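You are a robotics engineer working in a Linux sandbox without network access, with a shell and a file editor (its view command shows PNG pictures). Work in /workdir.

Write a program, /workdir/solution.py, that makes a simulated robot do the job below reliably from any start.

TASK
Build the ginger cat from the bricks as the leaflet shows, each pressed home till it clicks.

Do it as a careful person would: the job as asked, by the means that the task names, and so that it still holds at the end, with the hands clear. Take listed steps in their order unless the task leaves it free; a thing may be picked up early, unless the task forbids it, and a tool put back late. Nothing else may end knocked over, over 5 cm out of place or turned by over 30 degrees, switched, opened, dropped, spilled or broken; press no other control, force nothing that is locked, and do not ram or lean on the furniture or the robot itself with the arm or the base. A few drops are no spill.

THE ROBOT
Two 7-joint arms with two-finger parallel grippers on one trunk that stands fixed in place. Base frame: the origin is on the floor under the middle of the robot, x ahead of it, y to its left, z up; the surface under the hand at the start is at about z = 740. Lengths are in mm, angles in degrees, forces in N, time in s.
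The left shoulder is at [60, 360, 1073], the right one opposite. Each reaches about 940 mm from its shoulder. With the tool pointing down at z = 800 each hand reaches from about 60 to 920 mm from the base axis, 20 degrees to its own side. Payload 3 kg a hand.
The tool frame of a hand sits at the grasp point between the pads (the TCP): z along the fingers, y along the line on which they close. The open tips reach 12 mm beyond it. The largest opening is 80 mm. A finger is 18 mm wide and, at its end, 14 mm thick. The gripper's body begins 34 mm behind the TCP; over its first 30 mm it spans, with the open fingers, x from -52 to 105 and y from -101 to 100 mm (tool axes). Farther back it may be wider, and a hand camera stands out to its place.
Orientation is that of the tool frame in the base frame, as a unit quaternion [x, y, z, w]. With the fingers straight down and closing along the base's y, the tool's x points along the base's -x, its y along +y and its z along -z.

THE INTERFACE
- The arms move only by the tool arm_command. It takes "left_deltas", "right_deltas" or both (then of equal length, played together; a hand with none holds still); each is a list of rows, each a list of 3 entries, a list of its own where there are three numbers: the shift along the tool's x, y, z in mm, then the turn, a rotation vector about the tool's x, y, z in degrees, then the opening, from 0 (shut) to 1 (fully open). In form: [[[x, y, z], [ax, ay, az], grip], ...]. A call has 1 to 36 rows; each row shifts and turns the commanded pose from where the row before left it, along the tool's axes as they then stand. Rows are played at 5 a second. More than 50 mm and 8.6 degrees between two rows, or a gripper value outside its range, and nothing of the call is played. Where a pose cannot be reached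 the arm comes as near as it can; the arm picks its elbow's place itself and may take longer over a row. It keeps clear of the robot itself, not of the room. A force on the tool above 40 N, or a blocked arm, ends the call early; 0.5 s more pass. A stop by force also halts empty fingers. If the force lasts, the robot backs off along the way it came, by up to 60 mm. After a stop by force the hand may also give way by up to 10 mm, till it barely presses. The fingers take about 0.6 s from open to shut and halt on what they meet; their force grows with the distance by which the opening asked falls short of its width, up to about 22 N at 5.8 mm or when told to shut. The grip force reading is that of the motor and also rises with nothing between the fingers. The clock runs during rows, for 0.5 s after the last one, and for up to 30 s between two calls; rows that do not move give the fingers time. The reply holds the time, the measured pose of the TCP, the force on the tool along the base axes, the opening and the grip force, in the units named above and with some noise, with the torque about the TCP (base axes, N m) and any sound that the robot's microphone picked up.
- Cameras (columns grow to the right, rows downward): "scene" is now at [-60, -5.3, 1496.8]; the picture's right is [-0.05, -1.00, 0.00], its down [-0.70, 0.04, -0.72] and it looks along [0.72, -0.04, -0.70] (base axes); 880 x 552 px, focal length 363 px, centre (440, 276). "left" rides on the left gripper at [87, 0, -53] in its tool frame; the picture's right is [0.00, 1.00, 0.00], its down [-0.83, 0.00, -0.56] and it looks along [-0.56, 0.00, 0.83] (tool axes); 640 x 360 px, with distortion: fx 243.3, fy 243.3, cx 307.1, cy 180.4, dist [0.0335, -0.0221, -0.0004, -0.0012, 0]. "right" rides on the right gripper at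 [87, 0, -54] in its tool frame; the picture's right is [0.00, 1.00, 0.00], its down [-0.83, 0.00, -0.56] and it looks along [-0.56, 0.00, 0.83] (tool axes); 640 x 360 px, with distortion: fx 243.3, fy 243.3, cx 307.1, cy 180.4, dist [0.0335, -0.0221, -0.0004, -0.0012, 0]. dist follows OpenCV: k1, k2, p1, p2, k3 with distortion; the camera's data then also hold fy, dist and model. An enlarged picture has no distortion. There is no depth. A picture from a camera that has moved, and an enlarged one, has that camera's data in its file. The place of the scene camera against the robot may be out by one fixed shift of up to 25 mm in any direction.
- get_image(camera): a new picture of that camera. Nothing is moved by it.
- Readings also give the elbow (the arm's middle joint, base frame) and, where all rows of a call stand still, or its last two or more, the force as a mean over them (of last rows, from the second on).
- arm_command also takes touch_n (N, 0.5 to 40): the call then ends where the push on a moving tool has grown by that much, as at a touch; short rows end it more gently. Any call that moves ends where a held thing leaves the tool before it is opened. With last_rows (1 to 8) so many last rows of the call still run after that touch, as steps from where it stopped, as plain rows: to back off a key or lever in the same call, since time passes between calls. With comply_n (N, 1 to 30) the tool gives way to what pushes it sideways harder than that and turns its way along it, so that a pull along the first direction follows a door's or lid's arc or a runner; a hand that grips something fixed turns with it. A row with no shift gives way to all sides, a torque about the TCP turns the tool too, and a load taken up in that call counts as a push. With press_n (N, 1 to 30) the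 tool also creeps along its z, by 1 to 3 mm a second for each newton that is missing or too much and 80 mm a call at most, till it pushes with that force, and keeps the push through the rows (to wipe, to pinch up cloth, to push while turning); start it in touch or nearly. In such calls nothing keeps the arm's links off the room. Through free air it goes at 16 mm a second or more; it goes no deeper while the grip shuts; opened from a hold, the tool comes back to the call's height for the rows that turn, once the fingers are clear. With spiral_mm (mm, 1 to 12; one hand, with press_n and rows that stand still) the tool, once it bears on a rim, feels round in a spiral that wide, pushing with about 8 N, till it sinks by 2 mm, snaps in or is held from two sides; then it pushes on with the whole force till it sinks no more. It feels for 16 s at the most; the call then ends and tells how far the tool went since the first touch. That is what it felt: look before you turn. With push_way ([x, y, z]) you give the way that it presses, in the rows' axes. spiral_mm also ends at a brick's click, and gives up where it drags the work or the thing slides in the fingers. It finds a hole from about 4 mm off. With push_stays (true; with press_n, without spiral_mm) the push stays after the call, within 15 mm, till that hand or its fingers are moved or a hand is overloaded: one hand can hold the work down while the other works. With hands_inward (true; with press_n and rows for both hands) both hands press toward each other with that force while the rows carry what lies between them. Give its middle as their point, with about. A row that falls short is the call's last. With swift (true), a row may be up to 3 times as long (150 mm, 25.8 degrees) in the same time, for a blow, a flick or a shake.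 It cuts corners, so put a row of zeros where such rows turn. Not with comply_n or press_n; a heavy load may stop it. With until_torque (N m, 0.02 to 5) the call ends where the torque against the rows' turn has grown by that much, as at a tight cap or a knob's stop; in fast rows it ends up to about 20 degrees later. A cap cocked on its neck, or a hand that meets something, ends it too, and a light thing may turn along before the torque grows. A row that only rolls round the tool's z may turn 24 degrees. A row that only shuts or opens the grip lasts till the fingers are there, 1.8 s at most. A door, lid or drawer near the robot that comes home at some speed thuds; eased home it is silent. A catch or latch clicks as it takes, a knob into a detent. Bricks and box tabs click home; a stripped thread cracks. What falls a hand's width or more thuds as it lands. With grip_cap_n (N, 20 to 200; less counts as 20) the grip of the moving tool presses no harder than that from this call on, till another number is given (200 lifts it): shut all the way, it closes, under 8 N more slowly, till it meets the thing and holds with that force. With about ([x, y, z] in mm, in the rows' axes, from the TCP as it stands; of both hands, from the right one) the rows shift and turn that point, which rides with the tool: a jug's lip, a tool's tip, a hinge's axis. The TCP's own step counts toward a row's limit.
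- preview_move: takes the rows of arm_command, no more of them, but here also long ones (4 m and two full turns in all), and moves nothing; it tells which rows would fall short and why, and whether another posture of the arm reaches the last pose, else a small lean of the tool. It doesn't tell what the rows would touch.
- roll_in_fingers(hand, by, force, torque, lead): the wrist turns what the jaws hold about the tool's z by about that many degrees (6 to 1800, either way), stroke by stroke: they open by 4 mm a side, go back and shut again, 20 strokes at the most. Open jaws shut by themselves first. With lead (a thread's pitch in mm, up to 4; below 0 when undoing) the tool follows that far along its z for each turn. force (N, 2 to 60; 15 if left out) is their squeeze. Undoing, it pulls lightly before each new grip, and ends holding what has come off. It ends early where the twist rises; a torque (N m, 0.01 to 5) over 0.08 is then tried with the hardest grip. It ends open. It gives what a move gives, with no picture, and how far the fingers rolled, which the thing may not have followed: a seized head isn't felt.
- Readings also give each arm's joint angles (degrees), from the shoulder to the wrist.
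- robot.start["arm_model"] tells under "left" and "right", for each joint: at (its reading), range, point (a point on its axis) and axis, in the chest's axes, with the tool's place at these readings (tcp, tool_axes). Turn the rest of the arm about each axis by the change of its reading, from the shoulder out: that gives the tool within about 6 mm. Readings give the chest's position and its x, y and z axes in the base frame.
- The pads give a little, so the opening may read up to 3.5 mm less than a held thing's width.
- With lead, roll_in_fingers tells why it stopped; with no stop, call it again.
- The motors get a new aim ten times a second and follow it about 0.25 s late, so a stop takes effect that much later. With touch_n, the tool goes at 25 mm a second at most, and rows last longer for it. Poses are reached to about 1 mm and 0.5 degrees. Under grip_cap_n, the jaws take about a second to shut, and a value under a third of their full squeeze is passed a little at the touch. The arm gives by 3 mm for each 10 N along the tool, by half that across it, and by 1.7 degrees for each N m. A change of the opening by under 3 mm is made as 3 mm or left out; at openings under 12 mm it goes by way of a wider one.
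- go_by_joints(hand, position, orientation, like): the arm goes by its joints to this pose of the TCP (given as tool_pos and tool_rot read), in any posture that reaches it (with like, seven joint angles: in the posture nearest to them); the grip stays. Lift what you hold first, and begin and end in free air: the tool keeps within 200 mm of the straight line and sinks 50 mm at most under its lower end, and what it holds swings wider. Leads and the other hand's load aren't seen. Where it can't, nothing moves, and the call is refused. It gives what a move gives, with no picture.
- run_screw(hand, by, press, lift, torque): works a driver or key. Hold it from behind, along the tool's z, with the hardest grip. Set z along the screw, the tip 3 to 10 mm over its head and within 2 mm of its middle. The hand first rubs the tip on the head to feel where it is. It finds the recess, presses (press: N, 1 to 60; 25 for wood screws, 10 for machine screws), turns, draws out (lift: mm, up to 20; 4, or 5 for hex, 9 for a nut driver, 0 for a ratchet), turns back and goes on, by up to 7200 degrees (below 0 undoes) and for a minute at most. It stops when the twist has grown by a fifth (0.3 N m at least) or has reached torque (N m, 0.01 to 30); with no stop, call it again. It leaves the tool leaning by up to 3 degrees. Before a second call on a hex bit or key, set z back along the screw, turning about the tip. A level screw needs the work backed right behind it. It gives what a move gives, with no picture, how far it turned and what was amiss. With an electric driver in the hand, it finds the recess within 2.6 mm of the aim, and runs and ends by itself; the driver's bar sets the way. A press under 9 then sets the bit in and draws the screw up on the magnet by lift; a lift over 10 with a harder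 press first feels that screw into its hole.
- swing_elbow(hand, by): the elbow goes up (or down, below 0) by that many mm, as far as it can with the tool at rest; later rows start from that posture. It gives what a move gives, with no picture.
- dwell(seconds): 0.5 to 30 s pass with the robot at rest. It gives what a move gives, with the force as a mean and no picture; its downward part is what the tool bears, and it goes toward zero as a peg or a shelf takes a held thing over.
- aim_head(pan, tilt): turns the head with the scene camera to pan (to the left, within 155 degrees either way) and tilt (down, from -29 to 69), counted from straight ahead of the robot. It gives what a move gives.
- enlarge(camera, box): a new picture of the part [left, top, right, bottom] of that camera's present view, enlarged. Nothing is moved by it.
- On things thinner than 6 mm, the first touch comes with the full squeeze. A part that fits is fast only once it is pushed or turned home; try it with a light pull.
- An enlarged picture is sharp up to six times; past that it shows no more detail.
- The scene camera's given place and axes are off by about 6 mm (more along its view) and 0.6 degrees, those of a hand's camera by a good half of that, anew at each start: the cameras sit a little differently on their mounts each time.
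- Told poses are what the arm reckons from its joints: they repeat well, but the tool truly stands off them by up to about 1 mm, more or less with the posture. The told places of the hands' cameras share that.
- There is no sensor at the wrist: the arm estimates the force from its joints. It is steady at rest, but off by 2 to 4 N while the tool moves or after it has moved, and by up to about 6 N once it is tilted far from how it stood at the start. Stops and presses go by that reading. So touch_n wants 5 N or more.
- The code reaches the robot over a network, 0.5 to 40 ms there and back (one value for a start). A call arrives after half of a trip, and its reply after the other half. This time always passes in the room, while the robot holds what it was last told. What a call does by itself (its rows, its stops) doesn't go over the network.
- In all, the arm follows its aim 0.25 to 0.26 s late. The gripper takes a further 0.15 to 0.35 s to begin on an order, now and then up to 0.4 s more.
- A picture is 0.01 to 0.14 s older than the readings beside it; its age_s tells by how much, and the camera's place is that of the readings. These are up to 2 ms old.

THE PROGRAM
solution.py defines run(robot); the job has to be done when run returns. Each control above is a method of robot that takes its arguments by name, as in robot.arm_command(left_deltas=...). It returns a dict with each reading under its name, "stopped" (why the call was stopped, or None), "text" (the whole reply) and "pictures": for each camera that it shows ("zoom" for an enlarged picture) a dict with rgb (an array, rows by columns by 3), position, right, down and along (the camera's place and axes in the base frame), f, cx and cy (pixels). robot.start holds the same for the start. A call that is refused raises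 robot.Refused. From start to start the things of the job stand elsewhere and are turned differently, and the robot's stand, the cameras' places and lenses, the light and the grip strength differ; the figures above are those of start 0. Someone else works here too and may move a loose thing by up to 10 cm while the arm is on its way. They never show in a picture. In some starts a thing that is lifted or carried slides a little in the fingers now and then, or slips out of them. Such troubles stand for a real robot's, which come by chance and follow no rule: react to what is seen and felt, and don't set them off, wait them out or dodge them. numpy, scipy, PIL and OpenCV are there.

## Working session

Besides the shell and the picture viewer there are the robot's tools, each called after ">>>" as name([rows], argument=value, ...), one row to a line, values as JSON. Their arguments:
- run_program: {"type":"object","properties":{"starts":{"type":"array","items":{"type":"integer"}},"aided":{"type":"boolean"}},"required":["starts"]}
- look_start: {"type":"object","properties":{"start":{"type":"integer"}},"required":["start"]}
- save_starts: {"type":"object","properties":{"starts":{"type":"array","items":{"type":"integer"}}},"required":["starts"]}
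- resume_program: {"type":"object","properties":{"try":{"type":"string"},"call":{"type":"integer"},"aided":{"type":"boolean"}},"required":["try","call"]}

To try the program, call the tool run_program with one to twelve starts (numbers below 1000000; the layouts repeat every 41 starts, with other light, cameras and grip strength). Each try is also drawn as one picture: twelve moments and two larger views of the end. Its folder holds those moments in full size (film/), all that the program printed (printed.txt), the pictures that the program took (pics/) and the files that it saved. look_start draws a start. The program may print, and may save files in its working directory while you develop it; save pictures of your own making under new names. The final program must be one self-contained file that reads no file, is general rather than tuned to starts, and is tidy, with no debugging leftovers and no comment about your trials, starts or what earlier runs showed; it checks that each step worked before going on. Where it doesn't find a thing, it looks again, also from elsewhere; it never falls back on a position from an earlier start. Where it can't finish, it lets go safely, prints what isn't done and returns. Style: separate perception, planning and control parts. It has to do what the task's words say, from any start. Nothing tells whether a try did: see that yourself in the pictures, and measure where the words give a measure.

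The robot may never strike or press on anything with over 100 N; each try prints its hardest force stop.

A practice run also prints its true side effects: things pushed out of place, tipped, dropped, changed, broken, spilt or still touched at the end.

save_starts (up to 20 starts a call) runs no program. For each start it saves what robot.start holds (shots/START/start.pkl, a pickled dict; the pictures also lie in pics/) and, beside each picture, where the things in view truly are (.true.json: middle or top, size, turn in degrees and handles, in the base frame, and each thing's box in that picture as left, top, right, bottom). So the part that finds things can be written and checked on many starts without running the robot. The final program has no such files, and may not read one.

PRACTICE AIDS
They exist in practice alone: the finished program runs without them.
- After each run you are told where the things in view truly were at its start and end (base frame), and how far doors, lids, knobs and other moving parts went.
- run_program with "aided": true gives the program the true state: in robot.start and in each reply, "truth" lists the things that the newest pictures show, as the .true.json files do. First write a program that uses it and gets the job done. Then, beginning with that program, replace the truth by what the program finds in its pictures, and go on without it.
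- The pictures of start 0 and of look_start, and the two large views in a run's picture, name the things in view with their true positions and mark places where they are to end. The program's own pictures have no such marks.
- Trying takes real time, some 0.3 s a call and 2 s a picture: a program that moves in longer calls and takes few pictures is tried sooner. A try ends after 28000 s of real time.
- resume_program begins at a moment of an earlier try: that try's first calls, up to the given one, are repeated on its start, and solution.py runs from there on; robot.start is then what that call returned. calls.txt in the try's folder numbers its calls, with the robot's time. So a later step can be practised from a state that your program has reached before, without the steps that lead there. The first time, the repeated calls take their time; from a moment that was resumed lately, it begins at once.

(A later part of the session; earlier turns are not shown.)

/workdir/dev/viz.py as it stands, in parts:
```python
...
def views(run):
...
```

```bash
cd /workdir && sed -n 59,108p runs/034_start8/log.txt | grep -v "^    <" | cut -c1-250; echo; grep -h "carry <carry\|push <push" runs/02[5-9]*/log.txt runs/03[1-4]*/log.txt | grep -v set_down | grep "\[ *\(8[7-9]\|9[0-9]\)[0-9]\." | cut -c1-230; cd dev; python3 - <<'E'
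from viz import *
V=views('034_start8'); print([n for n in V if 30<n<60])
E
```

```text
[34] CHECKPOINT advance 0
[35]    cmd r 16 t69 [ 571.2  -520.7   980.3     0.23    0.23    0.  ] F [-0.1, 0.7, 0.6] o 80.0 0.0    J [-17, 4, 0, 127, 0, 48, -18]
[35]       err [ 1.2 -0.7  0.3] [-0.23  0.   -0.23]
[36]   reaches -> True
[37]    cmd l 28 t75 [ 843.5    82.9   820.6  -173.3     3.89  -32.72] F [0.3, 3.2, 0.3] o 49.0 0.0    J [11, 62, 13, 68, -53, 28, -116]
[37]       err [ 0.53  0.72 -0.61] [ 0.03 -0.05  0.04]
[38]   look_at_piece -> <orange 2x2 brick [894.1   87.56 740.    18.92   0.    -0.  ] 0.85>
[38] carry <carry <orange 2x2 brick [894.1   87.56 740.    18.92   0.    -0.  ] 0.85> <grasp left [877.75  89.01 762.29  -5.08  -2.3  -25.9 ] open 54 cost 45.2> end [604.76 132.18 762.6   -5.08  -2.3  -25.9 ]>
[39]   reaches -> True
[40]    cmd l 27 t82 [862.4   90.9  794.7   -4.94  -2.17 -26.06] F [0.3, 0.8, 1.5] o 54.0 0.0    J [20, 68, -2, 59, -11, 28, 23]
[40]       err [0.37 0.49 0.05] [-0.14 -0.15 -0.1 ]
[41]    cmd l 10 t85 [877.9   89.2  762.5   -4.94  -2.17 -26.06] F [-0.2, 2.2, 0.5] o 54.0 0.1 {'touch_n': 9.0}   J [19, 80, -1, 43, -10, 33, 22]
[41]       err [0.15 0.19 0.21] [-0.14 -0.15 -0.1 ]
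[42]    cmd l 3 t86 [877.9   89.2  762.7   -4.94  -2.17 -26.06] F [-0.2, 2.18, 0.47] o 0.0 23.2    J [19, 80, -1, 43, -10, 33, 22]
[42]       err [0.14 0.19 0.36] [-0.18 -0.18 -0.08]
[43]    cmd l 3 t88 [877.9   89.3  762.7   -4.94  -2.17 -26.06] F [-0.19, 2.18, 0.47] o 54.8 0.1    J [19, 80, -1, 43, -10, 33, 22]
[43]       err [0.14 0.29 0.36] [-0.18 -0.18 -0.08]
[44]    cmd l 6 t90 [847.8   92.1  825.7   -4.94  -2.17 -26.06] F [0.6, 1.1, -0.9] o 54.8 0.0    J [20, 61, -2, 69, -11, 26, 24]
[44]       err [0.57 0.33 0.42] [-0.18 -0.18 -0.08]
[44] TROUBLE the fingers missed the orange 2x2 brick [894.1   87.56 740.  ]
[44] recover [894.1   87.56 740.  ]
[44] seek [894.1   87.56 740.  ]
[45]    cmd l 16 t94 [570.1  520.4  979.3   -0.23   0.11   0.11] F [2.1, -0.8, 0.0] o 54.8 0.0    J [-16, 4, -1, 128, 0, 48, -18]
[45]       err [ 0.1  0.4 -0.7] [-0.11  0.11  0.23]
[46]   follow_base scene [0. 0. 0. 0. 0. 0.]
[53] survey 20 leaflet [1009.49    2.47  740.      6.73   -0.     -0.  ] 
[53] seek [831.12  10.73 740.  ]
[54]    cmd r 16 t110 [758.9  -24.4  848.8   25.65  -0.16   0.2 ] F [-1.1, 0.1, -1.4] o 80.0 0.1    J [19, 59, 11, 60, -11, 62, 4]
[54]       err [-0.12 -0.47 -1.2 ] [0.06 0.25 0.02]
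[55] CHECKPOINT advance 0

[119] carry <carry <orange 2x6 brick [ 874.52 -240.29  740.     55.8     0.     -0.  ] 0.83> <grasp right [ 874.04 -240.99  755.51   55.8    12.41   -8.43] open 44 cost 10.7> end [ 620.07 -179.75  755.81   55.8    12.41   -8.43]>
[469] carry <carry <orange 2x2 slope [ 912.97 -339.77  740.     66.46    0.     -0.  ] 0.85> <grasp right [ 911.69 -339.21  756.24  156.46   -9.99  -22.92] open 44 cost 15.7> end [ 829.27 -343.49  756.55  156.46   -9.99  -22.92]>
[112] push <push <orange 2x6 brick [ 898.49 -268.88  740.     93.24    0.     -0.  ] 0.85> <grasp right [ 926.24 -267.31  767.7   183.24    1.86  -32.95] open 0 cost 15.3> end [ 856.35 -271.27  767.7   183.24    1.86  -32.95]>
[34] carry <carry <orange 2x2 brick [893.75  87.2  740.    18.97   0.    -0.  ] 0.86> <grasp left [877.4   88.63 762.29  -5.03  -2.28 -25.9 ] open 54 cost 45.2> end [604.62 132.15 762.6   -5.03  -2.28 -25.9 ]>
[558] carry <carry <orange 2x2 slope [ 885.13 -441.77  740.     97.8     0.     -0.  ] 0.80> <grasp right [ 884.28 -441.88  755.51    7.8     2.04  -14.86] open 44 cost 10.7> end [ 815.13 -439.41  755.81    7.8     2.04  -14.86]>
[47] push <push <orange 2x6 brick [ 855.52 -271.07  740.     88.26   -0.      0.  ] 0.82> <grasp right [ 884.99 -271.96  766.71  178.26   -0.45  -14.99] open 0 cost 9.3> end [ 865.   -271.35  766.71  178.26   -0.45  -14.99]>
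[435] carry <carry <orange 2x4 plate [896.94 173.13 740.    82.71  -0.     0.  ] 0.86> <grasp left [ 895.56  173.3   756.24 -187.29   -3.17  -24.8 ] open 76 cost 18.9> end [ 692.13   79.81  756.55 -187.29   -3.17  -24.8 ]>
[467] carry <carry <orange 2x2 slope [ 901.11 -433.27  740.    116.34    0.     -0.  ] 0.74> <grasp right [ 899.81 -433.91  756.29   26.34   11.54  -23.3 ] open 44 cost 16.2> end [ 827.22 -431.01  756.6    26.34   11.54  -23.3 ]>
[34] carry <carry <orange 2x6 brick [ 898.65 -243.35  740.     59.71   -0.     -0.  ] 0.78> <grasp right [ 888.28 -261.09  756.29   59.71   22.45  -13.12] open 44 cost 27.6> end [ 589.11 -176.44  756.61   59.71   22.45  -13.12]>
[292] carry <carry <orange 2x2 brick [897.54  91.41 740.    64.11   0.    -0.  ] 0.90> <grasp left [ 895.63   92.33  756.48 -205.89  -17.47  -35.98] open 44 cost 23.2> end [ 627.57   -7.77  756.79 -205.89  -17.47  -35.98]>
[430] carry <carry <orange 2x2 slope [ 915.72 -365.22  740.     99.2     0.     -0.  ] 0.76> <grasp right [ 914.34 -365.44  756.24  189.2     4.    -24.68] open 44 cost 15.7> end [ 823.1  -368.92  756.55  189.2     4.    -24.68]>
[116] push <push <orange 2x6 brick [ 852.19 -356.94  740.     86.08   -0.     -0.  ] 0.81> <grasp right [ 881.6  -358.96  766.71   -3.92   -1.03  -14.96] open 0 cost 9.3> end [ 861.65 -357.59  766.71   -3.92   -1.03  -14.96]>
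[34] carry <carry <orange 2x2 brick [870.78  38.5  740.    20.62   0.    -0.  ] 0.84> <grasp left [ 854.44   39.46  756.24 -183.38   -1.47  -24.96] open 54 cost 40.3> end [ 651.14   30.45  756.54 -183.38   -1.47  -24.96]>
[116] push <push <orange 2x6 brick [ 874.2  -304.39  740.    106.31   -0.      0.  ] 0.76> <grasp right [ 902.91 -295.99  767.44  196.31    7.02  -23.99] open 0 cost 12.9> end [ 874.12 -304.41  767.44  196.31    7.02  -23.99]>
[34] carry <carry <brown 2x2 brick [ 900.24 -203.98  740.     76.26    0.      0.  ] 0.75> <grasp right [ 898.88 -203.65  756.24  166.26   -5.94  -24.28] open 44 cost 15.7> end [ 810.33 -235.29  756.55  166.26   -5.94  -24.28]>
[46] push <push <orange 2x6 brick [ 878.76 -314.69  740.    103.56   -0.      0.  ] 0.78> <grasp right [ 907.84 -307.68  767.44  193.56    5.86  -24.3 ] open 0 cost 12.9> end [ 868.96 -317.06  767.44  193.56    5.86  -24.3 ]>
[426] carry <carry <orange 2x2 slope [ 917.47 -368.4   740.     73.57    0.     -0.  ] 0.82> <grasp right [ 916.13 -368.    756.24  163.57   -7.07  -23.98] open 44 cost 15.7> end [ 819.78 -361.3   756.55  193.57    5.87  -24.3 ]>
[112] push <push <orange 2x6 brick [ 901.83 -314.76  740.     66.87    0.     -0.  ] 0.87> <grasp right [ 927.39 -325.68  767.7   156.87  -12.97  -30.35] open 0 cost 15.3> end [ 890.61 -309.97  767.7   156.87  -12.97  -30.35]>
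[122] carry <carry <orange 2x6 brick [ 871.95 -301.65  740.     66.77    0.      0.  ] 0.78> <grasp right [ 871.38 -302.97  756.29   66.77   23.89  -10.26] open 44 cost 16.2> end [ 810.95 -388.41  756.61   66.77   23.89  -10.26]>
[396] carry <carry <orange 2x4 plate [901.89 218.59 740.    84.44   0.    -0.  ] 0.89> <grasp left [ 900.5   218.73  756.24 -185.56   -2.42  -24.88] open 76 cost 18.9> end [ 698.2    67.16  756.55 -185.56   -2.42  -24.88]>
[394] carry <carry <orange 2x2 slope [ 917.03 -442.63  740.     87.81    0.     -0.  ] 0.80> <grasp right [ 915.64 -442.58  756.24  177.81   -0.96  -24.98] open 44 cost 15.7> end [ 827.79 -427.95  756.55  177.81   -0.96  -24.98]>
[148] push <push <orange 2x6 brick [ 868.65 -353.68  740.     96.11   -0.     -0.  ] 0.78> <grasp right [ 897.97 -350.55  766.71    6.11    1.6   -14.91] open 0 cost 9.3> end [ 868.14 -353.74  766.71    6.11    1.6   -14.91]>
[437] carry <carry <orange 2x4 plate [918.67 214.71 740.    77.11   0.    -0.  ] 0.89> <grasp left [ 916.92  215.11  756.5  -192.89   -7.36  -32.17] open 76 cost 24.1> end [ 670.89  105.72  756.8  -192.89   -7.36  -32.17]>
[499] carry <carry <orange 2x2 slope [ 879.68 -477.51  740.     71.89   -0.     -0.  ] 0.73> <grasp right [ 878.87 -477.24  755.51  -18.11   -4.66  -14.26] open 44 cost 10.7> end [ 821.83 -464.42  755.81  -18.11   -4.66  -14.26]>
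[137] push <push <orange 2x6 brick [ 879.09 -339.77  740.     74.73   -0.      0.  ] 0.78> <grasp right [ 907.95 -347.65  767.44  164.73   -6.58  -24.12] open 0 cost 12.9> end [ 879.01 -339.75  767.44  164.73   -6.58  -24.12]>
[492] carry <carry <orange 2x2 slope [ 870.46 -480.37  740.     69.33    0.     -0.  ] 0.68> <grasp right [ 869.66 -480.07  755.51  -20.67   -5.3   -14.03] open 44 cost 10.7> end [ 814.61 -450.67  755.81  -20.67   -5.3   -14.03]>
[46] push <push <orange 2x6 brick [ 887.91 -243.4   740.     98.78   -0.     -0.  ] 0.83> <grasp right [ 915.38 -239.16  767.7   188.78    5.04  -32.61] open 0 cost 15.3> end [ 846.2  -249.84  767.7   188.78    5.04  -32.61]>
[424] carry <carry <orange 2x4 plate [914.13 253.99 740.    66.91  -0.     0.  ] 0.81> <grasp left [ 907.05  257.01  756.24 -203.09   -9.8   -23.  ] open 76 cost 22.6> end [ 672.73   99.6   756.55 -203.09   -9.8   -23.  ]>
[35] push <push <orange 2x3 brick [861.46  43.45 740.   123.41  -0.    -0.  ] 0.81> <grasp left [882.99  71.57 767.71   3.41   2.02 -33.94] open 0 cost 39.9> end [857.95  55.05 767.71   3.41   2.02 -33.94]>
[119] carry <carry <orange 2x2 brick [881.33 113.36 740.    86.88   0.    -0.  ] 0.83> <grasp left [ 879.93  113.44  756.24 -183.12   -1.36  -24.96] open 44 cost 15.7> end [ 615.36  -29.22  756.55 -183.12   -1.36  -24.96]>
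[148] push <push <orange 2x6 brick [ 897.95 -277.24  740.     62.92    0.     -0.  ] 0.82> <grasp right [ 922.7  -289.9   767.7   152.92  -15.02  -29.38] open 0 cost 15.3> end [ 895.99 -276.24  767.7   152.92  -15.02  -29.38]>
[158] carry <carry <orange 2x6 brick [ 877.27 -266.66  740.     62.95   -0.      0.  ] 0.77> <grasp right [ 885.29 -250.93  762.29   62.95   23.16  -11.82] open 44 cost 34.9> end [ 699.78 -433.58  762.61   62.95   23.16  -11.82]>
[131] push <push <orange 2x6 brick [ 897.95 -277.62  740.     62.94    0.     -0.  ] 0.83> <grasp right [ 922.7  -290.27  767.7   152.94  -15.01  -29.39] open 0 cost 15.3> end [ 895.98 -276.62  767.7   152.94  -15.01  -29.39]>
[141] carry <carry <orange 2x6 brick [ 877.06 -266.2   740.     62.77   -0.     -0.  ] 0.80> <grasp right [ 885.14 -250.5   762.29   62.77   23.12  -11.9 ] open 44 cost 33.6> end [ 609.77 -133.02  762.61   62.77   23.12  -11.9 ]>
[205] carry <carry <orange 2x2 brick [881.57 113.31 740.    87.07  -0.    -0.  ] 0.81> <grasp left [ 880.17  113.38  756.24 -182.93   -1.28  -24.97] open 44 cost 15.7> end [ 660.3   -43.65  756.55 -182.93   -1.28  -24.97]>
[150] push <push <orange 2x6 brick [ 852.21 -356.82  740.     85.82   -0.     -0.  ] 0.82> <grasp right [ 881.62 -358.96  766.71   -4.18   -1.09  -14.96] open 0 cost 9.3> end [ 861.67 -357.51  766.71   -4.18   -1.09  -14.96]>
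[147] carry <carry <orange 2x6 brick [ 874.13 -240.09  740.     55.81    0.     -0.  ] 0.83> <grasp right [ 873.65 -240.79  755.51   55.81   12.41   -8.43] open 44 cost 10.7> end [ 649.84 -164.78  755.81   55.81   12.41   -8.43]>
[276] carry <carry <orange 2x2 slope [ 913.07 -339.64  740.     66.33    0.     -0.  ] 0.85> <grasp right [ 911.8  -339.08  756.24  156.33  -10.04  -22.9 ] open 44 cost 15.7> end [ 829.05 -343.51  756.55  156.33  -10.04  -22.9 ]>
[145] carry <carry <orange 2x6 brick [ 873.62 -382.    740.     98.73   -0.     -0.  ] 0.79> <grasp right [ 873.13 -380.7   756.24  110.73  -23.38   -8.85] open 63 cost 23.6> end [ 814.91 -315.53  756.57  110.73  -23.38   -8.85]>
[38] carry <carry <orange 2x2 brick [894.1   87.56 740.    18.92   0.    -0.  ] 0.85> <grasp left [877.75  89.01 762.29  -5.08  -2.3  -25.9 ] open 54 cost 45.2> end [604.76 132.18 762.6   -5.08  -2.3  -25.9 ]>
[31, 32, 34, 38, 46, 47, 48, 49, 50, 51, 52, 53, 55, 57]
```

```bash
cd /workdir; ls; ls src dev; wc -l src/*.py; cat src/g_plan.py
```

```text
data
dev
pics
runs
shots
solution.py
src
start0
dev:
S.py
__pycache__
base.py
brief.sh
build.sh
chk.sh
ends.py
err.py
lib.py
mklay.py
mont.py
pieces.py
rnd.py
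seats.py
seatview.py
show.py
sim.py
state.py
sum.sh
t1.py
t10.py
t11.py
t12.py
t13.py
t14.py
t15.py
t16.py
t17.py
t18.py
t19.py
t2.py
t20.py
t21.py
t22.py
t23.py
t24.py
t25.py
t26.py
t27.py
t28.py
t29.py
t3.py
t30.py
t31.py
t4.py
t5.py
t6.py
t7.py
t8.py
t9.py
tail.py
top.py
viz.py
x1.py
x10.py
x11.py
x12.py
x13.py
x2.py
x3.py
x4.py
x5.py
x6.py
x7.py
x8.py
x9.py

src:
a_head.py
b_geometry.py
c_fit.py
d_detect.py
e_calib.py
f_sight.py
g_plan.py
h_control.py
i_job.py
    17 src/a_head.py
   331 src/b_geometry.py
   280 src/c_fit.py
   338 src/d_detect.py
    32 src/e_calib.py
   241 src/f_sight.py
   498 src/g_plan.py
   145 src/h_control.py
   422 src/i_job.py
  2304 total


# ======================================================================================
# Planning: clearances and grasps
# ======================================================================================

APPROACH = 70.0
PAD_MIDDLE = 3.3
FORCE_PER_STUD = 2.4
HARDEST = 30.0
LOW_TIPS, HIGH_TIPS = 1.2, 6.5
PITCHES = (0, -15, 15, -26, 25, 33, -34, 40, -42)
LEAST_SPARE, AMPLE_SPARE = 10.0, 25.0


def edge_balls(solids, spacing, radius):
    """Balls along the edges of these bodies."""
    points = [np.linspace(start, end, int(np.linalg.norm(end - start) / spacing) + 2)
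              for solid in solids for start, end, _, _ in solid.edges()]
    return np.insert(np.unique(np.vstack(points).round(3), axis=0), 3, radius, axis=1)


@lru_cache(maxsize=None)
def hand_balls(opening):
    return np.vstack([edge_balls(finger_solids(opening), 5, 1.0), HAND_BALLS])


@lru_cache(maxsize=None)
def piece_balls(kind):
    return edge_balls([kind.bounds], 8, 0.0)


def moved_balls(pose, balls):
    return np.column_stack([apply(pose, balls[:, :3]), balls[:, 3]])


def lowest(balls):
    return (balls[:, 2] - balls[:, 3]).min()


class Room:
    """Tells how far the robot keeps from a set of obstacles."""

    def __init__(self, solids):
        most = max(len(solid.planes) for solid in solids)
        self.planes = np.array([np.resize(solid.planes, (most, 4)) for solid in solids])

    def distances(self, points):
        return (self.planes[..., :3] @ points.T + self.planes[..., 3:]).max(axis=1).min(axis=0)

    def clearance(self, balls):
        return (self.distances(balls[:, :3]) - balls[:, 3]).min()

    def for_arm(self, side, tool, opening):
        """The clearance of fingers, gripper, wrist and forearm, also from the table top."""
        wrist = wrist_of(tool, side)
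        forearm = [[*wrist + share * (SHOULDER[side] - wrist), 68] for share in (0, 0.1, 0.2, 0.3)]
        balls = np.vstack([moved_balls(tool, hand_balls(opening)), forearm])
        return min(self.clearance(balls), lowest(balls[balls[:, 3] > 5]) - TABLE_Z)

    def for_approach(self, side, tool, opening):
        """The clearance on the way in along the fingers; below 0 also if that is out of reach."""
        least = np.inf if min(reach_left(tool @ shift(z=-back), side) for back in (0, APPROACH)) > 6 else -np.inf
        for back in (0, 20, APPROACH):
            if least > 0:
                least = min(least, self.for_arm(side, tool @ shift(z=-back), opening))
        return least


@dataclass
class Grasp:
    """A way to take a piece, or with no width to push it. hold: the piece's pose in the tool frame."""
    side: str
    tool: np.ndarray
    hold: np.ndarray
    width: float
    cost: float
    opening: float = 0.0


def fitted(grasp, room):
    """The grasp with an opening that keeps clear of the neighbours, or None."""
    for spare, cost in ((12, 0), (6, 8)) if grasp.width else ((0, 0),):
        opening = round(grasp.width + spare)
        clearance = room.for_approach(grasp.side, grasp.tool, opening)
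        if clearance > 0.1:
            return replace(grasp, opening=opening, cost=grasp.cost + cost + 2 * max(0, 4 - clearance))
    return None


def building_hold(step):
    """How a piece is held for building: the fingers close across the cat, with the camera toward its head."""
    tips = HIGH_TIPS if step.kind.height == BRICK else LOW_TIPS
    return inverse(turn(z=180 - step.yaw) @ shift(-step.grip_at, 0, tips + TIP) @ DOWN)


def building_grasps(piece, step):
    """The grasps from which the right hand can set a piece on the cat."""
    kind, hold = piece.kind, building_hold(step)
    for yaw in range(0, 360, kind.period) if piece.standing else ():
        tool = piece.pose @ turn(z=yaw) @ inverse(hold)
        yield Grasp("right", tool, hold, 2 * kind.half[1], abs(tool_numbers(tool, "right")[3] - 60) / 40)


def fingers_have_room(step, hold):
    """Whether the fingers stay off the neighbour and off what lies under a piece that they hold so."""
    corners = apply(turn(z=step.yaw) @ inverse(hold), finger_solids(0)[0].corners)
    floor = -0.6 if step.bricks_below else STUD_HEIGHT
    return corners[:, 2].min() > floor and (corners[:, 0] * step.beside).max() < step.kind.half[0] + 0.5


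def touched_hold(hold, rise):
    """A seen hold, moved along the camera's ray so that it agrees with the piece resting on the studs."""
    error = np.clip(STUD_HEIGHT - 0.25 - rise, -1, 1)
    return shift(0.9 * error, 0, -error) @ hold


def fingertips_on(step):
    """The tool's pose, in a piece's frame, with the shut fingers on the part of its top that bears on studs."""
    kind = step.kind
    along, up = (6.5, kind.height) if kind.form == "slope" else (step.grip_at, kind.bounds.corners[:, 2].max())
    return shift(along, 0, up + TIP) @ turn(z=180 - step.yaw) @ DOWN


def press_forces(step):
    """The force that presses a piece home, and the most that is tried. The narrow ones stand on overhangs."""
    force = FORCE_PER_STUD * studs_under(step) + 4
    return force, force + 2 if step.kind.columns == 1 else min(force + 12, HARDEST)


def level_axes(piece):
    """The headings of those of a piece's axes that lie about level, both ways; at least of one."""
    slopes = np.abs(piece.pose[2, :3])
    axes = piece.pose[:3, :3].T[slopes <= max(0.45, slopes.min())]
    return [heading(axis * way) for axis in axes for way in (1, -1)]


def lifted_to(tool, height):
    """The shift that brings the lowest corner of the fingers to this height."""
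    return shift(z=height - apply(tool, finger_solids(0)[0].corners)[:, 2].min())


def plain_grasps(piece, skews=(0,), shares=(0, -0.2, 0.2), pitches=PITCHES):
    """The grasps of either hand on a piece, however it lies. Taken askew, it turns as the fingers shut."""
    corners = piece.corners
    middle = apply(piece.pose, piece.kind.body.corners).mean(axis=0)
    for closing, skew in itertools.product(level_axes(piece), skews):
        frame = shift(*middle) @ turn(z=closing + skew - 90)
        length, width, _ = np.ptp(apply(inverse(frame), corners), axis=0)
        for pitch, share, rise in itertools.product(pitches, shares, (0, 6)) if width + 12 <= WIDEST else ():
            tool = frame @ shift(x=share * length) @ DOWN @ turn(y=pitch) @ shift(z=-PAD_MIDDLE)
            tool = shift(z=max(lifted_to(tool, corners[:, 2].min() + LOW_TIPS)[2, 3], 0) + rise) @ tool
            hold = inverse(tool) @ piece.pose
            if piece.kind.body.distance(apply(inverse(hold), [0, 0, PAD_MIDDLE])) < 7.5:
                cost = 0.5 * abs(pitch) + 0.6 * abs(share) * length + 0.1 * width + rise + 0.5 * abs(skew)
                yield from (Grasp(side, tool, hold, width, cost) for side in SHOULDER)


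def strained_grasps(piece):
    """Grasps for a piece at the very end of the reach: askew, or by its end."""
    return plain_grasps(piece, (0, -12, 12, -24, 24), (0, -0.2, 0.2, -0.36, 0.36), (-26, 25, 33, 40))


def fingertip_poses(piece, way):
    """Hands, poses of their fingertips over a piece, and costs, for moving it on this heading."""
    frame = shift(*piece.corners.mean(axis=0)) @ turn(z=way)
    width = np.ptp(apply(inverse(frame), piece.corners)[:, 1])
    for yaw, pitch, share in itertools.product(range(0, 360, 30), PITCHES, (0, -0.25, 0.25)):
        tool = frame @ shift(y=share * width) @ turn(z=yaw) @ DOWN @ turn(y=pitch) @ shift(9 * np.sign(pitch), 0, -TIP)
        cost = 0.3 * abs(pitch) + 60 * abs(share) + 8 * bool(yaw % 90)
        yield from ((side, tool, cost) for side in SHOULDER if reach_left(tool, side) > 0)


def pushes(piece, way):
    """Poses of the shut fingers behind a piece, from which they push it on this heading."""
    heights, own = piece.corners[:, 2], Room([piece.bounds])
    back = shift(*apply(turn(z=way), [-3, 0, 0]))
    for side, tool, cost in fingertip_poses(piece, way):
        tool = lifted_to(tool, max(heights.max() - 11, heights.min() + 2)) @ tool
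        while own.clearance(moved_balls(tool, hand_balls(0))) < 2:
            tool, cost = back @ tool, cost + 0.6
        yield Grasp(side, tool, None, 0, cost)


def drags(piece, way):
    """Poses of the shut fingers bearing on a piece's top, from which they draw it on this heading."""
    for side, tool, cost in fingertip_poses(piece, way):
        yield Grasp(side, lifted_to(tool, piece.corners[:, 2].max() - 2.8) @ tool, None, 0, cost)


def base_grasps(base, count):
    """Ways to slide the base: with the fingertips on the free studs of its near side, or by a wide brick on it."""
    yield from drags(Piece(replace(BASE, columns=2, rows=2), base @ shift(y=-2 * PITCH)), yaw_of(base))
    for kind, seat in cat_parts(count):
        if kind.form == "brick" and kind.columns > 1:
            yield from (replace(grasp, cost=grasp.cost + 30) for grasp in plain_grasps(Piece(kind, base @ seat)))


def within_reach(tool, side):
    """This pose, drawn back toward the shoulder if the arm would be at full stretch."""
    return shift(*outward(tool, side) * np.clip(reach_left(tool, side) - LEAST_SPARE, -150, 0)) @ tool


def upright_before(tool, side):
    """An easy pose over the table, from which the hand can lean into this one."""
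    place = SHOULDER[side][:2] + 620 * outward(tool, side)
    return tool_pose((*place, TABLE_Z + 190), tool_numbers(tool, side)[3])


def remoteness(pose):
    return min(gap(pose, shift(*shoulder)) for shoulder in SHOULDER.values())


def turns_needed(kind, pose):
    """How many turns it takes to stand a piece up that is let go at this pose.

    A flat one does not stay on its edge, and the longest cannot be taken by its ends.
    """
    _, across, up = kind.face_under(pose)
    awkward = kind.height == FLAT or abs(across) > 0.9 and 2 * kind.half[0] + 12 > WIDEST
    return 0 if up < -0.9 else 2 if up > 0.5 or awkward else 1


@dataclass
class Release:
    """A way to let a piece go: the tool's pose over the origin, and the turns still needed on average."""
    pitch: float
    tool: np.ndarray
    turns: float
    cost: float


@lru_cache(maxsize=4096)
def releases(kind, hold):
    """The ways to let go of a piece that is held so; the hand's body stays over the table."""
    options = []
    for pitch in PITCHES + (48, 58, 69, 80, 90):
        tool = DOWN @ turn(y=pitch)
        pose = tool @ np.reshape(hold, (4, 4))
        touching = -apply(pose, piece_model(kind).corners)[:, 2].min()
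        height = max(4 - lowest(moved_balls(tool, HAND_BALLS)), lifted_to(tool, 0.9)[2, 3], touching)
        fall, rocking = height - touching, np.linalg.norm(swing(-pose[2, :3], kind.face_under(pose)))
        turns = np.mean([turns_needed(kind, turn(y=error * (10 + fall / 4)) @ pose) for error in (-1, 0, 1)])
        cost = 100 * turns + 1.5 * fall + 0.4 * rocking
        options.append(Release(pitch, shift(z=TABLE_Z + height + 0.3) @ tool, turns, cost))
    return options


def rights(release, piece):
    return release.turns < turns_needed(piece.kind, piece.pose) - 0.5


def attempt(release, piece):
    """What makes two tries at standing a piece up the same."""
    return piece.kind, turns_needed(piece.kind, piece.pose), release.pitch


# ======================================================================================
# Planning: what to do next
# ======================================================================================

@dataclass
class Move:
    """A piece is added to the cat, carried or pushed, or the base is drawn, till the tool is at the pose end."""
    action: str
    piece: Piece
    grasp: Grasp
    end: np.ndarray = None


class Planner:
    """Chooses moves, free places and ways from what is known of the table."""

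    def __init__(self, table):
        self.table = table
        self.ground = None
        self.spots = None
        self.failed = []
        self.tried = Counter()
        self.crowded = None

    def mark_out_ground(self):
        """Pieces are set down only among the places where things lay, so surely on the table."""
        places = [piece.pose[:2, 3] for piece in self.table.pieces]
        places = np.vstack([*places, apply(self.table.base, square(110))[:, :2]])
        self.ground = Solid([(*place, TABLE_Z + up) for place in places for up in (-99, 99)])
        grid = box(*map(np.arange, places.min(axis=0), places.max(axis=0), (15, 15)), [TABLE_Z + 3])
        self.spots = grid[self.ground.distance(grid) < 0]

    def due(self, kind):
        """The last step for which a piece of this kind is wanted."""
        return max(index for index, step in enumerate(STEPS) if step.kind == kind)

    def usable(self, grasps, room):
        """Those of these grasps that have room and have not failed before, the plainest first."""
        for grasp in sorted(grasps, key=lambda grasp: grasp.cost):
            if not any(np.abs(to_vector(inverse(tool) @ grasp.tool)).max() < 5 for tool in self.failed):
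                yield from filter(None, [fitted(grasp, room)])

    def letting_go(self, piece, grasp):
        """The way to let a piece go: gently, as near to upright as can be, and in a way not tried yet."""
        options = releases(piece.kind, tuple(grasp.hold.round(3).ravel()))
        options = [release for release in options if rights(release, piece)] or options
        return min(options, key=lambda release: release.cost + 150 * self.tried[attempt(release, piece)])

    def righting_grasps(self, piece):
        """The grasps from which a fallen piece can be let go nearer to upright."""
        for grasp in () if piece.standing else plain_grasps(piece, shares=(0, -0.2, 0.2, -0.33, 0.33)):
            release = reach_left(grasp.tool, grasp.side) > 6 and self.letting_go(piece, grasp)
            if release and rights(release, piece):
                yield replace(grasp, cost=grasp.cost + 4 * release.cost)

    def note_righting(self, move):
        self.tried[attempt(self.letting_go(move.piece, move.grasp), move.piece)] += 1

    def best_building_grasp(self, piece, index, room):
        grasps = self.usable(building_grasps(piece, STEPS[index]), room)
        return min(grasps, key=lambda grasp: grasp.cost, default=None)

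    def spare_at_seats(self, base):
        """The least reach, or room from the leaflet, that the right hand has to spare over the open seats."""
        room = Room(self.table.stand())
        tools = [shift(z=up) @ base @ step.seat @ inverse(building_hold(step))
                 for step in STEPS[self.table.built:] for up in (0, 45)]
        return min(min(reach_left(tool, "right"), room.for_arm("right", tool, 44)) for tool in tools)

    def add(self, piece):
        """The move that adds this piece to the cat straight from where it lies, or None."""
        if piece.kind == STEPS[self.table.built].kind and self.spare_at_seats(self.table.base) > 0:
            grasp = self.best_building_grasp(piece, self.table.built, Room(self.table.obstacles(piece)))
            return grasp and Move("add", piece, grasp)
        return None

    def free_spots(self, piece, room):
        """The spots within the right hand's reach with room round this piece, near and roomy ones first."""
        free = room.distances(self.spots) - piece.radius
        cost = np.linalg.norm(self.spots - piece.pose[:3, 3], axis=1) - 8 * np.minimum(free, 35)
        if not piece.standing:
            cost += 4 * np.maximum(self.ground.distance(self.spots), -60)
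        good = (free > 8) & (np.linalg.norm(self.spots - SHOULDER["right"], axis=1) < 840)
        if self.crowded is not None and self.crowded.kind != piece.kind:
            good &= np.linalg.norm(self.spots - self.crowded.pose[:3, 3], axis=1) > 140
        return [self.spots[index, :2] for index in np.argsort(cost) if good[index]]

    def lies_well(self, piece, index, room):
        """Whether a piece can be taken from where it lies: for building, or to be turned further."""
        if not piece.standing:
            easy = (grasp for grasp in self.righting_grasps(piece) if reach_left(grasp.tool, grasp.side) > 20)
            return any(self.usable(easy, room))
        grasp = self.best_building_grasp(piece, index, room)
        return grasp is not None and grasp.cost < 5

    def set_down(self, piece, grasps):
        """The carry by one of these grasps to where the piece lies well, or None."""
        index = self.table.built if piece.kind == STEPS[self.table.built].kind else self.due(piece.kind)
        room, later = (Room(self.table.obstacles(piece, count)) for count in (None, max(index, self.table.built)))
        ways = [(grasp, self.letting_go(piece, grasp).tool) for grasp in grasps]
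        spots = self.free_spots(piece, room) if grasps else []
        for spot in spots[:20] + spots[20::8]:
            for change, (grasp, release) in itertools.product(sorted(range(-150, 181, 30), key=abs), ways):
                let_go = turn(z=tool_numbers(grasp.tool, grasp.side)[3] + change) @ release
                end = shift(*spot - apply(let_go @ grasp.hold, piece_model(piece.kind).middle)[:2]) @ let_go
                if (room.for_approach(grasp.side, end, grasp.opening) > 2.5
                        and self.lies_well(settled(piece.kind, end @ grasp.hold), index, later)):
                    return Move("carry", piece, grasp, end)
        return None

    def carry(self, piece, grasps_of=plain_grasps):
        grasps = [grasp for grasp in grasps_of(piece) if reach_left(grasp.tool, grasp.side) > 0]
        grasps = itertools.islice(self.usable(grasps, Room(self.table.obstacles(piece))), 12)
        return self.set_down(piece, sorted(grasps, key=lambda grasp: grasp.cost)[:6])

    def push(self, piece, starts_of=pushes):
        """The shortest push to where the piece can be taken, else one that brings it nearer, else None."""
        room = Room(self.table.obstacles(piece))
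        balls = moved_balls(piece.pose, piece_balls(piece.kind))
        needed = min(2.0, room.clearance(balls) - 1)
        headings = [axis + change for axis in level_axes(piece)[:1] for change in range(0, 360, 90)]
        ways = {way: list(itertools.islice(self.usable(starts_of(piece, way), room), 12)) for way in headings}
        best, nearest = None, remoteness(piece.pose) - 12
        for distance, way in itertools.product(range(10, 131, 10), headings):
            travel = shift(*apply(turn(z=way), [distance, 0, 0]))
            moved = Piece(piece.kind, travel @ piece.pose)
            free = room.clearance(moved_balls(travel, balls)) > needed and self.ground.distance(moved.pose[:3, 3]) < 25
            ways[way] = [start for start in ways[way]
                         if free and room.for_approach(start.side, travel @ start.tool, 0) > 1]
            if ways[way] and distance > 10:
                move = Move("push", piece, ways[way][0], travel @ ways[way][0].tool)
                easy = (grasp for grasp in plain_grasps(moved, shares=[0]) if reach_left(grasp.tool, grasp.side) > 20)
                if any(self.usable(easy, room)):
                    return move
                if remoteness(moved.pose) < nearest:
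                    best, nearest = move, remoteness(moved.pose)
        return best

    def move_for(self, *pieces):
        """The plainest move that can be made with any of these pieces, or None."""
        plans = (self.add, partial(self.carry, grasps_of=self.righting_grasps), self.carry, self.push,
                 partial(self.carry, grasps_of=strained_grasps), partial(self.push, starts_of=drags))
        return next(filter(None, (plan(piece) for plan in plans for piece in pieces)), None)

    def way_back(self):
        """The shortest shift of the base that leaves ample reach and room at the open seats."""
        for distance in range(20, 201, 10):
            travels = [shift(*apply(turn(z=way), [distance, 0, 0])) for way in range(135, 241, 15)]
            best = max(travels, key=lambda travel: self.spare_at_seats(travel @ self.table.base))
            if self.spare_at_seats(best @ self.table.base) > AMPLE_SPARE:
                return best
        raise Trouble("the base is out of reach")

    def draw(self, travel):
        """The move that shifts the base so, or None."""
        table = self.table
        around = table.stand() + [piece.bounds for piece in table.pieces]
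        stages = [shift(*share * travel[:3, 3]) for share in (0.25, 0.5, 0.75, 1)]
        for grasp in self.usable(base_grasps(table.base, table.built), Room(around + table.cat()[1:])):
            if min(Room(around).for_approach(grasp.side, stage @ grasp.tool, grasp.opening) for stage in stages) > 1:
                return Move("draw", Piece(BASE, table.base), grasp, travel @ grasp.tool)
        return None

    def fetch_base(self):
        """The move that draws a far base nearer, or one that first clears its way; None if it can stay."""
        table, spare = self.table, self.spare_at_seats(self.table.base)
        if spare > LEAST_SPARE:
            return None
        travel = self.way_back()
        self.crowded = Piece(BASE, travel @ table.base)
        swept = Room([Solid(np.vstack([self.crowded.bounds.corners, table.cat()[0].corners]))])
        met = (piece for piece in table.pieces if swept.clearance(moved_balls(piece.pose, piece_balls(piece.kind))) < 5)
        move = self.move_for(*met) or self.draw(travel)
        if not move and spare <= 0:
            raise Trouble("there is no way to draw the base nearer")
        return move

    def walled_in(self, piece):
        """Whether the cat will have grown too tall beside this piece by the time it is wanted."""
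        room = Room(self.table.cat(self.due(piece.kind)))
        grasps = plain_grasps(piece, shares=[0], pitches=(0, -15, 15))
        return gap(piece.pose, self.table.base) < 240 and not any(self.usable(grasps, room))

    def next_move(self):
        """First a far base, fallen and walled-in pieces; then the leaflet's next one, or what lies in its way."""
        table, wanted = self.table, STEPS[self.table.built].kind
        self.crowded = None
        pieces = sorted(table.pieces, key=lambda piece: gap(piece.pose, table.base))
        alike = [piece for piece in pieces if piece.kind == wanted]
        move = self.fetch_base() or self.move_for(*(piece for piece in pieces if not piece.standing))
        move = move or self.move_for(*filter(self.walled_in, pieces))
        move = move or self.move_for(*alike)
        for self.crowded in () if move else alike:
            near = [piece for piece in pieces if 0 < gap(piece.pose, self.crowded.pose) < 135]
            move = self.move_for(*sorted(near, key=lambda piece: gap(piece.pose, self.crowded.pose)))
            if move:
                break
        if not move:
            raise Trouble(("there is no way to take the {}" if alike else "no {} is in sight").format(wanted))
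        return move

    def press(self, step):
        """A hand and the pose in which its shut fingers bear on a piece of the cat, or None."""
        table = self.table
        top = table.base @ step.seat @ fingertips_on(step)
        level = step.kind.bounds.moved(table.base @ step.seat).corners[:, 2].max()
        higher = [solid for solid in table.obstacles() if solid.corners[:, 2].max() > level + 1.5]
        room = Room(higher + table.cat(0))
        poses = ((side, top @ turn(z=yaw)) for side in ("right", "left") for yaw in (0, 180))
        return next((pose for pose in poses if room.for_approach(*pose, 0) > 0.1), None)

    def search_places(self):
        """Places from round which all of the ground can be seen, those near the cat first."""
        low, high = self.spots.min(axis=0)[:2] + 60, self.spots.max(axis=0)[:2] - 60
        places = box(*map(np.linspace, low, high, np.ceil((high - low) / 220).astype(int) + 1), [TABLE_Z])
        return sorted(places, key=lambda place: gap(shift(*place), self.table.base))

    def stands(self, place):
        """Hands and poses from which their camera sees a place: from the front, and from either side."""
        room = Room(self.table.obstacles())
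        side = "left" if place[1] > 120 else "right"
        out = outward(shift(*place), side)
        for yaw in heading(out) + np.array([0, -80, 80]) * OUTWARD[side]:
            tools = [tool_pose((*place[:2] - back * out, TABLE_Z + height), yaw)
                     for height in range(110, 291, 30) for back in (0, 40, 80, 120)]
            good = (tool for tool in tools if reach_left(tool, side) > 10 and room.for_arm(side, tool, WIDEST) > 30)
            yield from ((side, tool) for tool in itertools.islice(good, 1))

    def way(self, side, start, goal, opening, load=None):
        """Poses to pass on the way between two poses: no higher than the things between them ask."""
        room = Room(self.table.obstacles())
        margin = 30 if len(self.table.missing()) > (load is not None) else 12
        for height in np.arange(min(start[2, 3], goal[2, 3]), TABLE_Z + 330, 15):
            ends = [shift(z=max(height - pose[2, 3], 0)) @ pose for pose in (start, goal)]
            poses = tool_path(*ends, side, np.linspace(0, 1, 25))
            clear = np.array([room.for_arm(side, pose, opening) for pose in poses])
            if load is not None:
                clear = np.minimum(clear, [room.clearance(moved_balls(pose, load)) for pose in poses])
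            if clear.min() >= max(min(margin, clear[0] - 1, clear[-1] - 1), 4):
                break
        return [*ends, goal]
```

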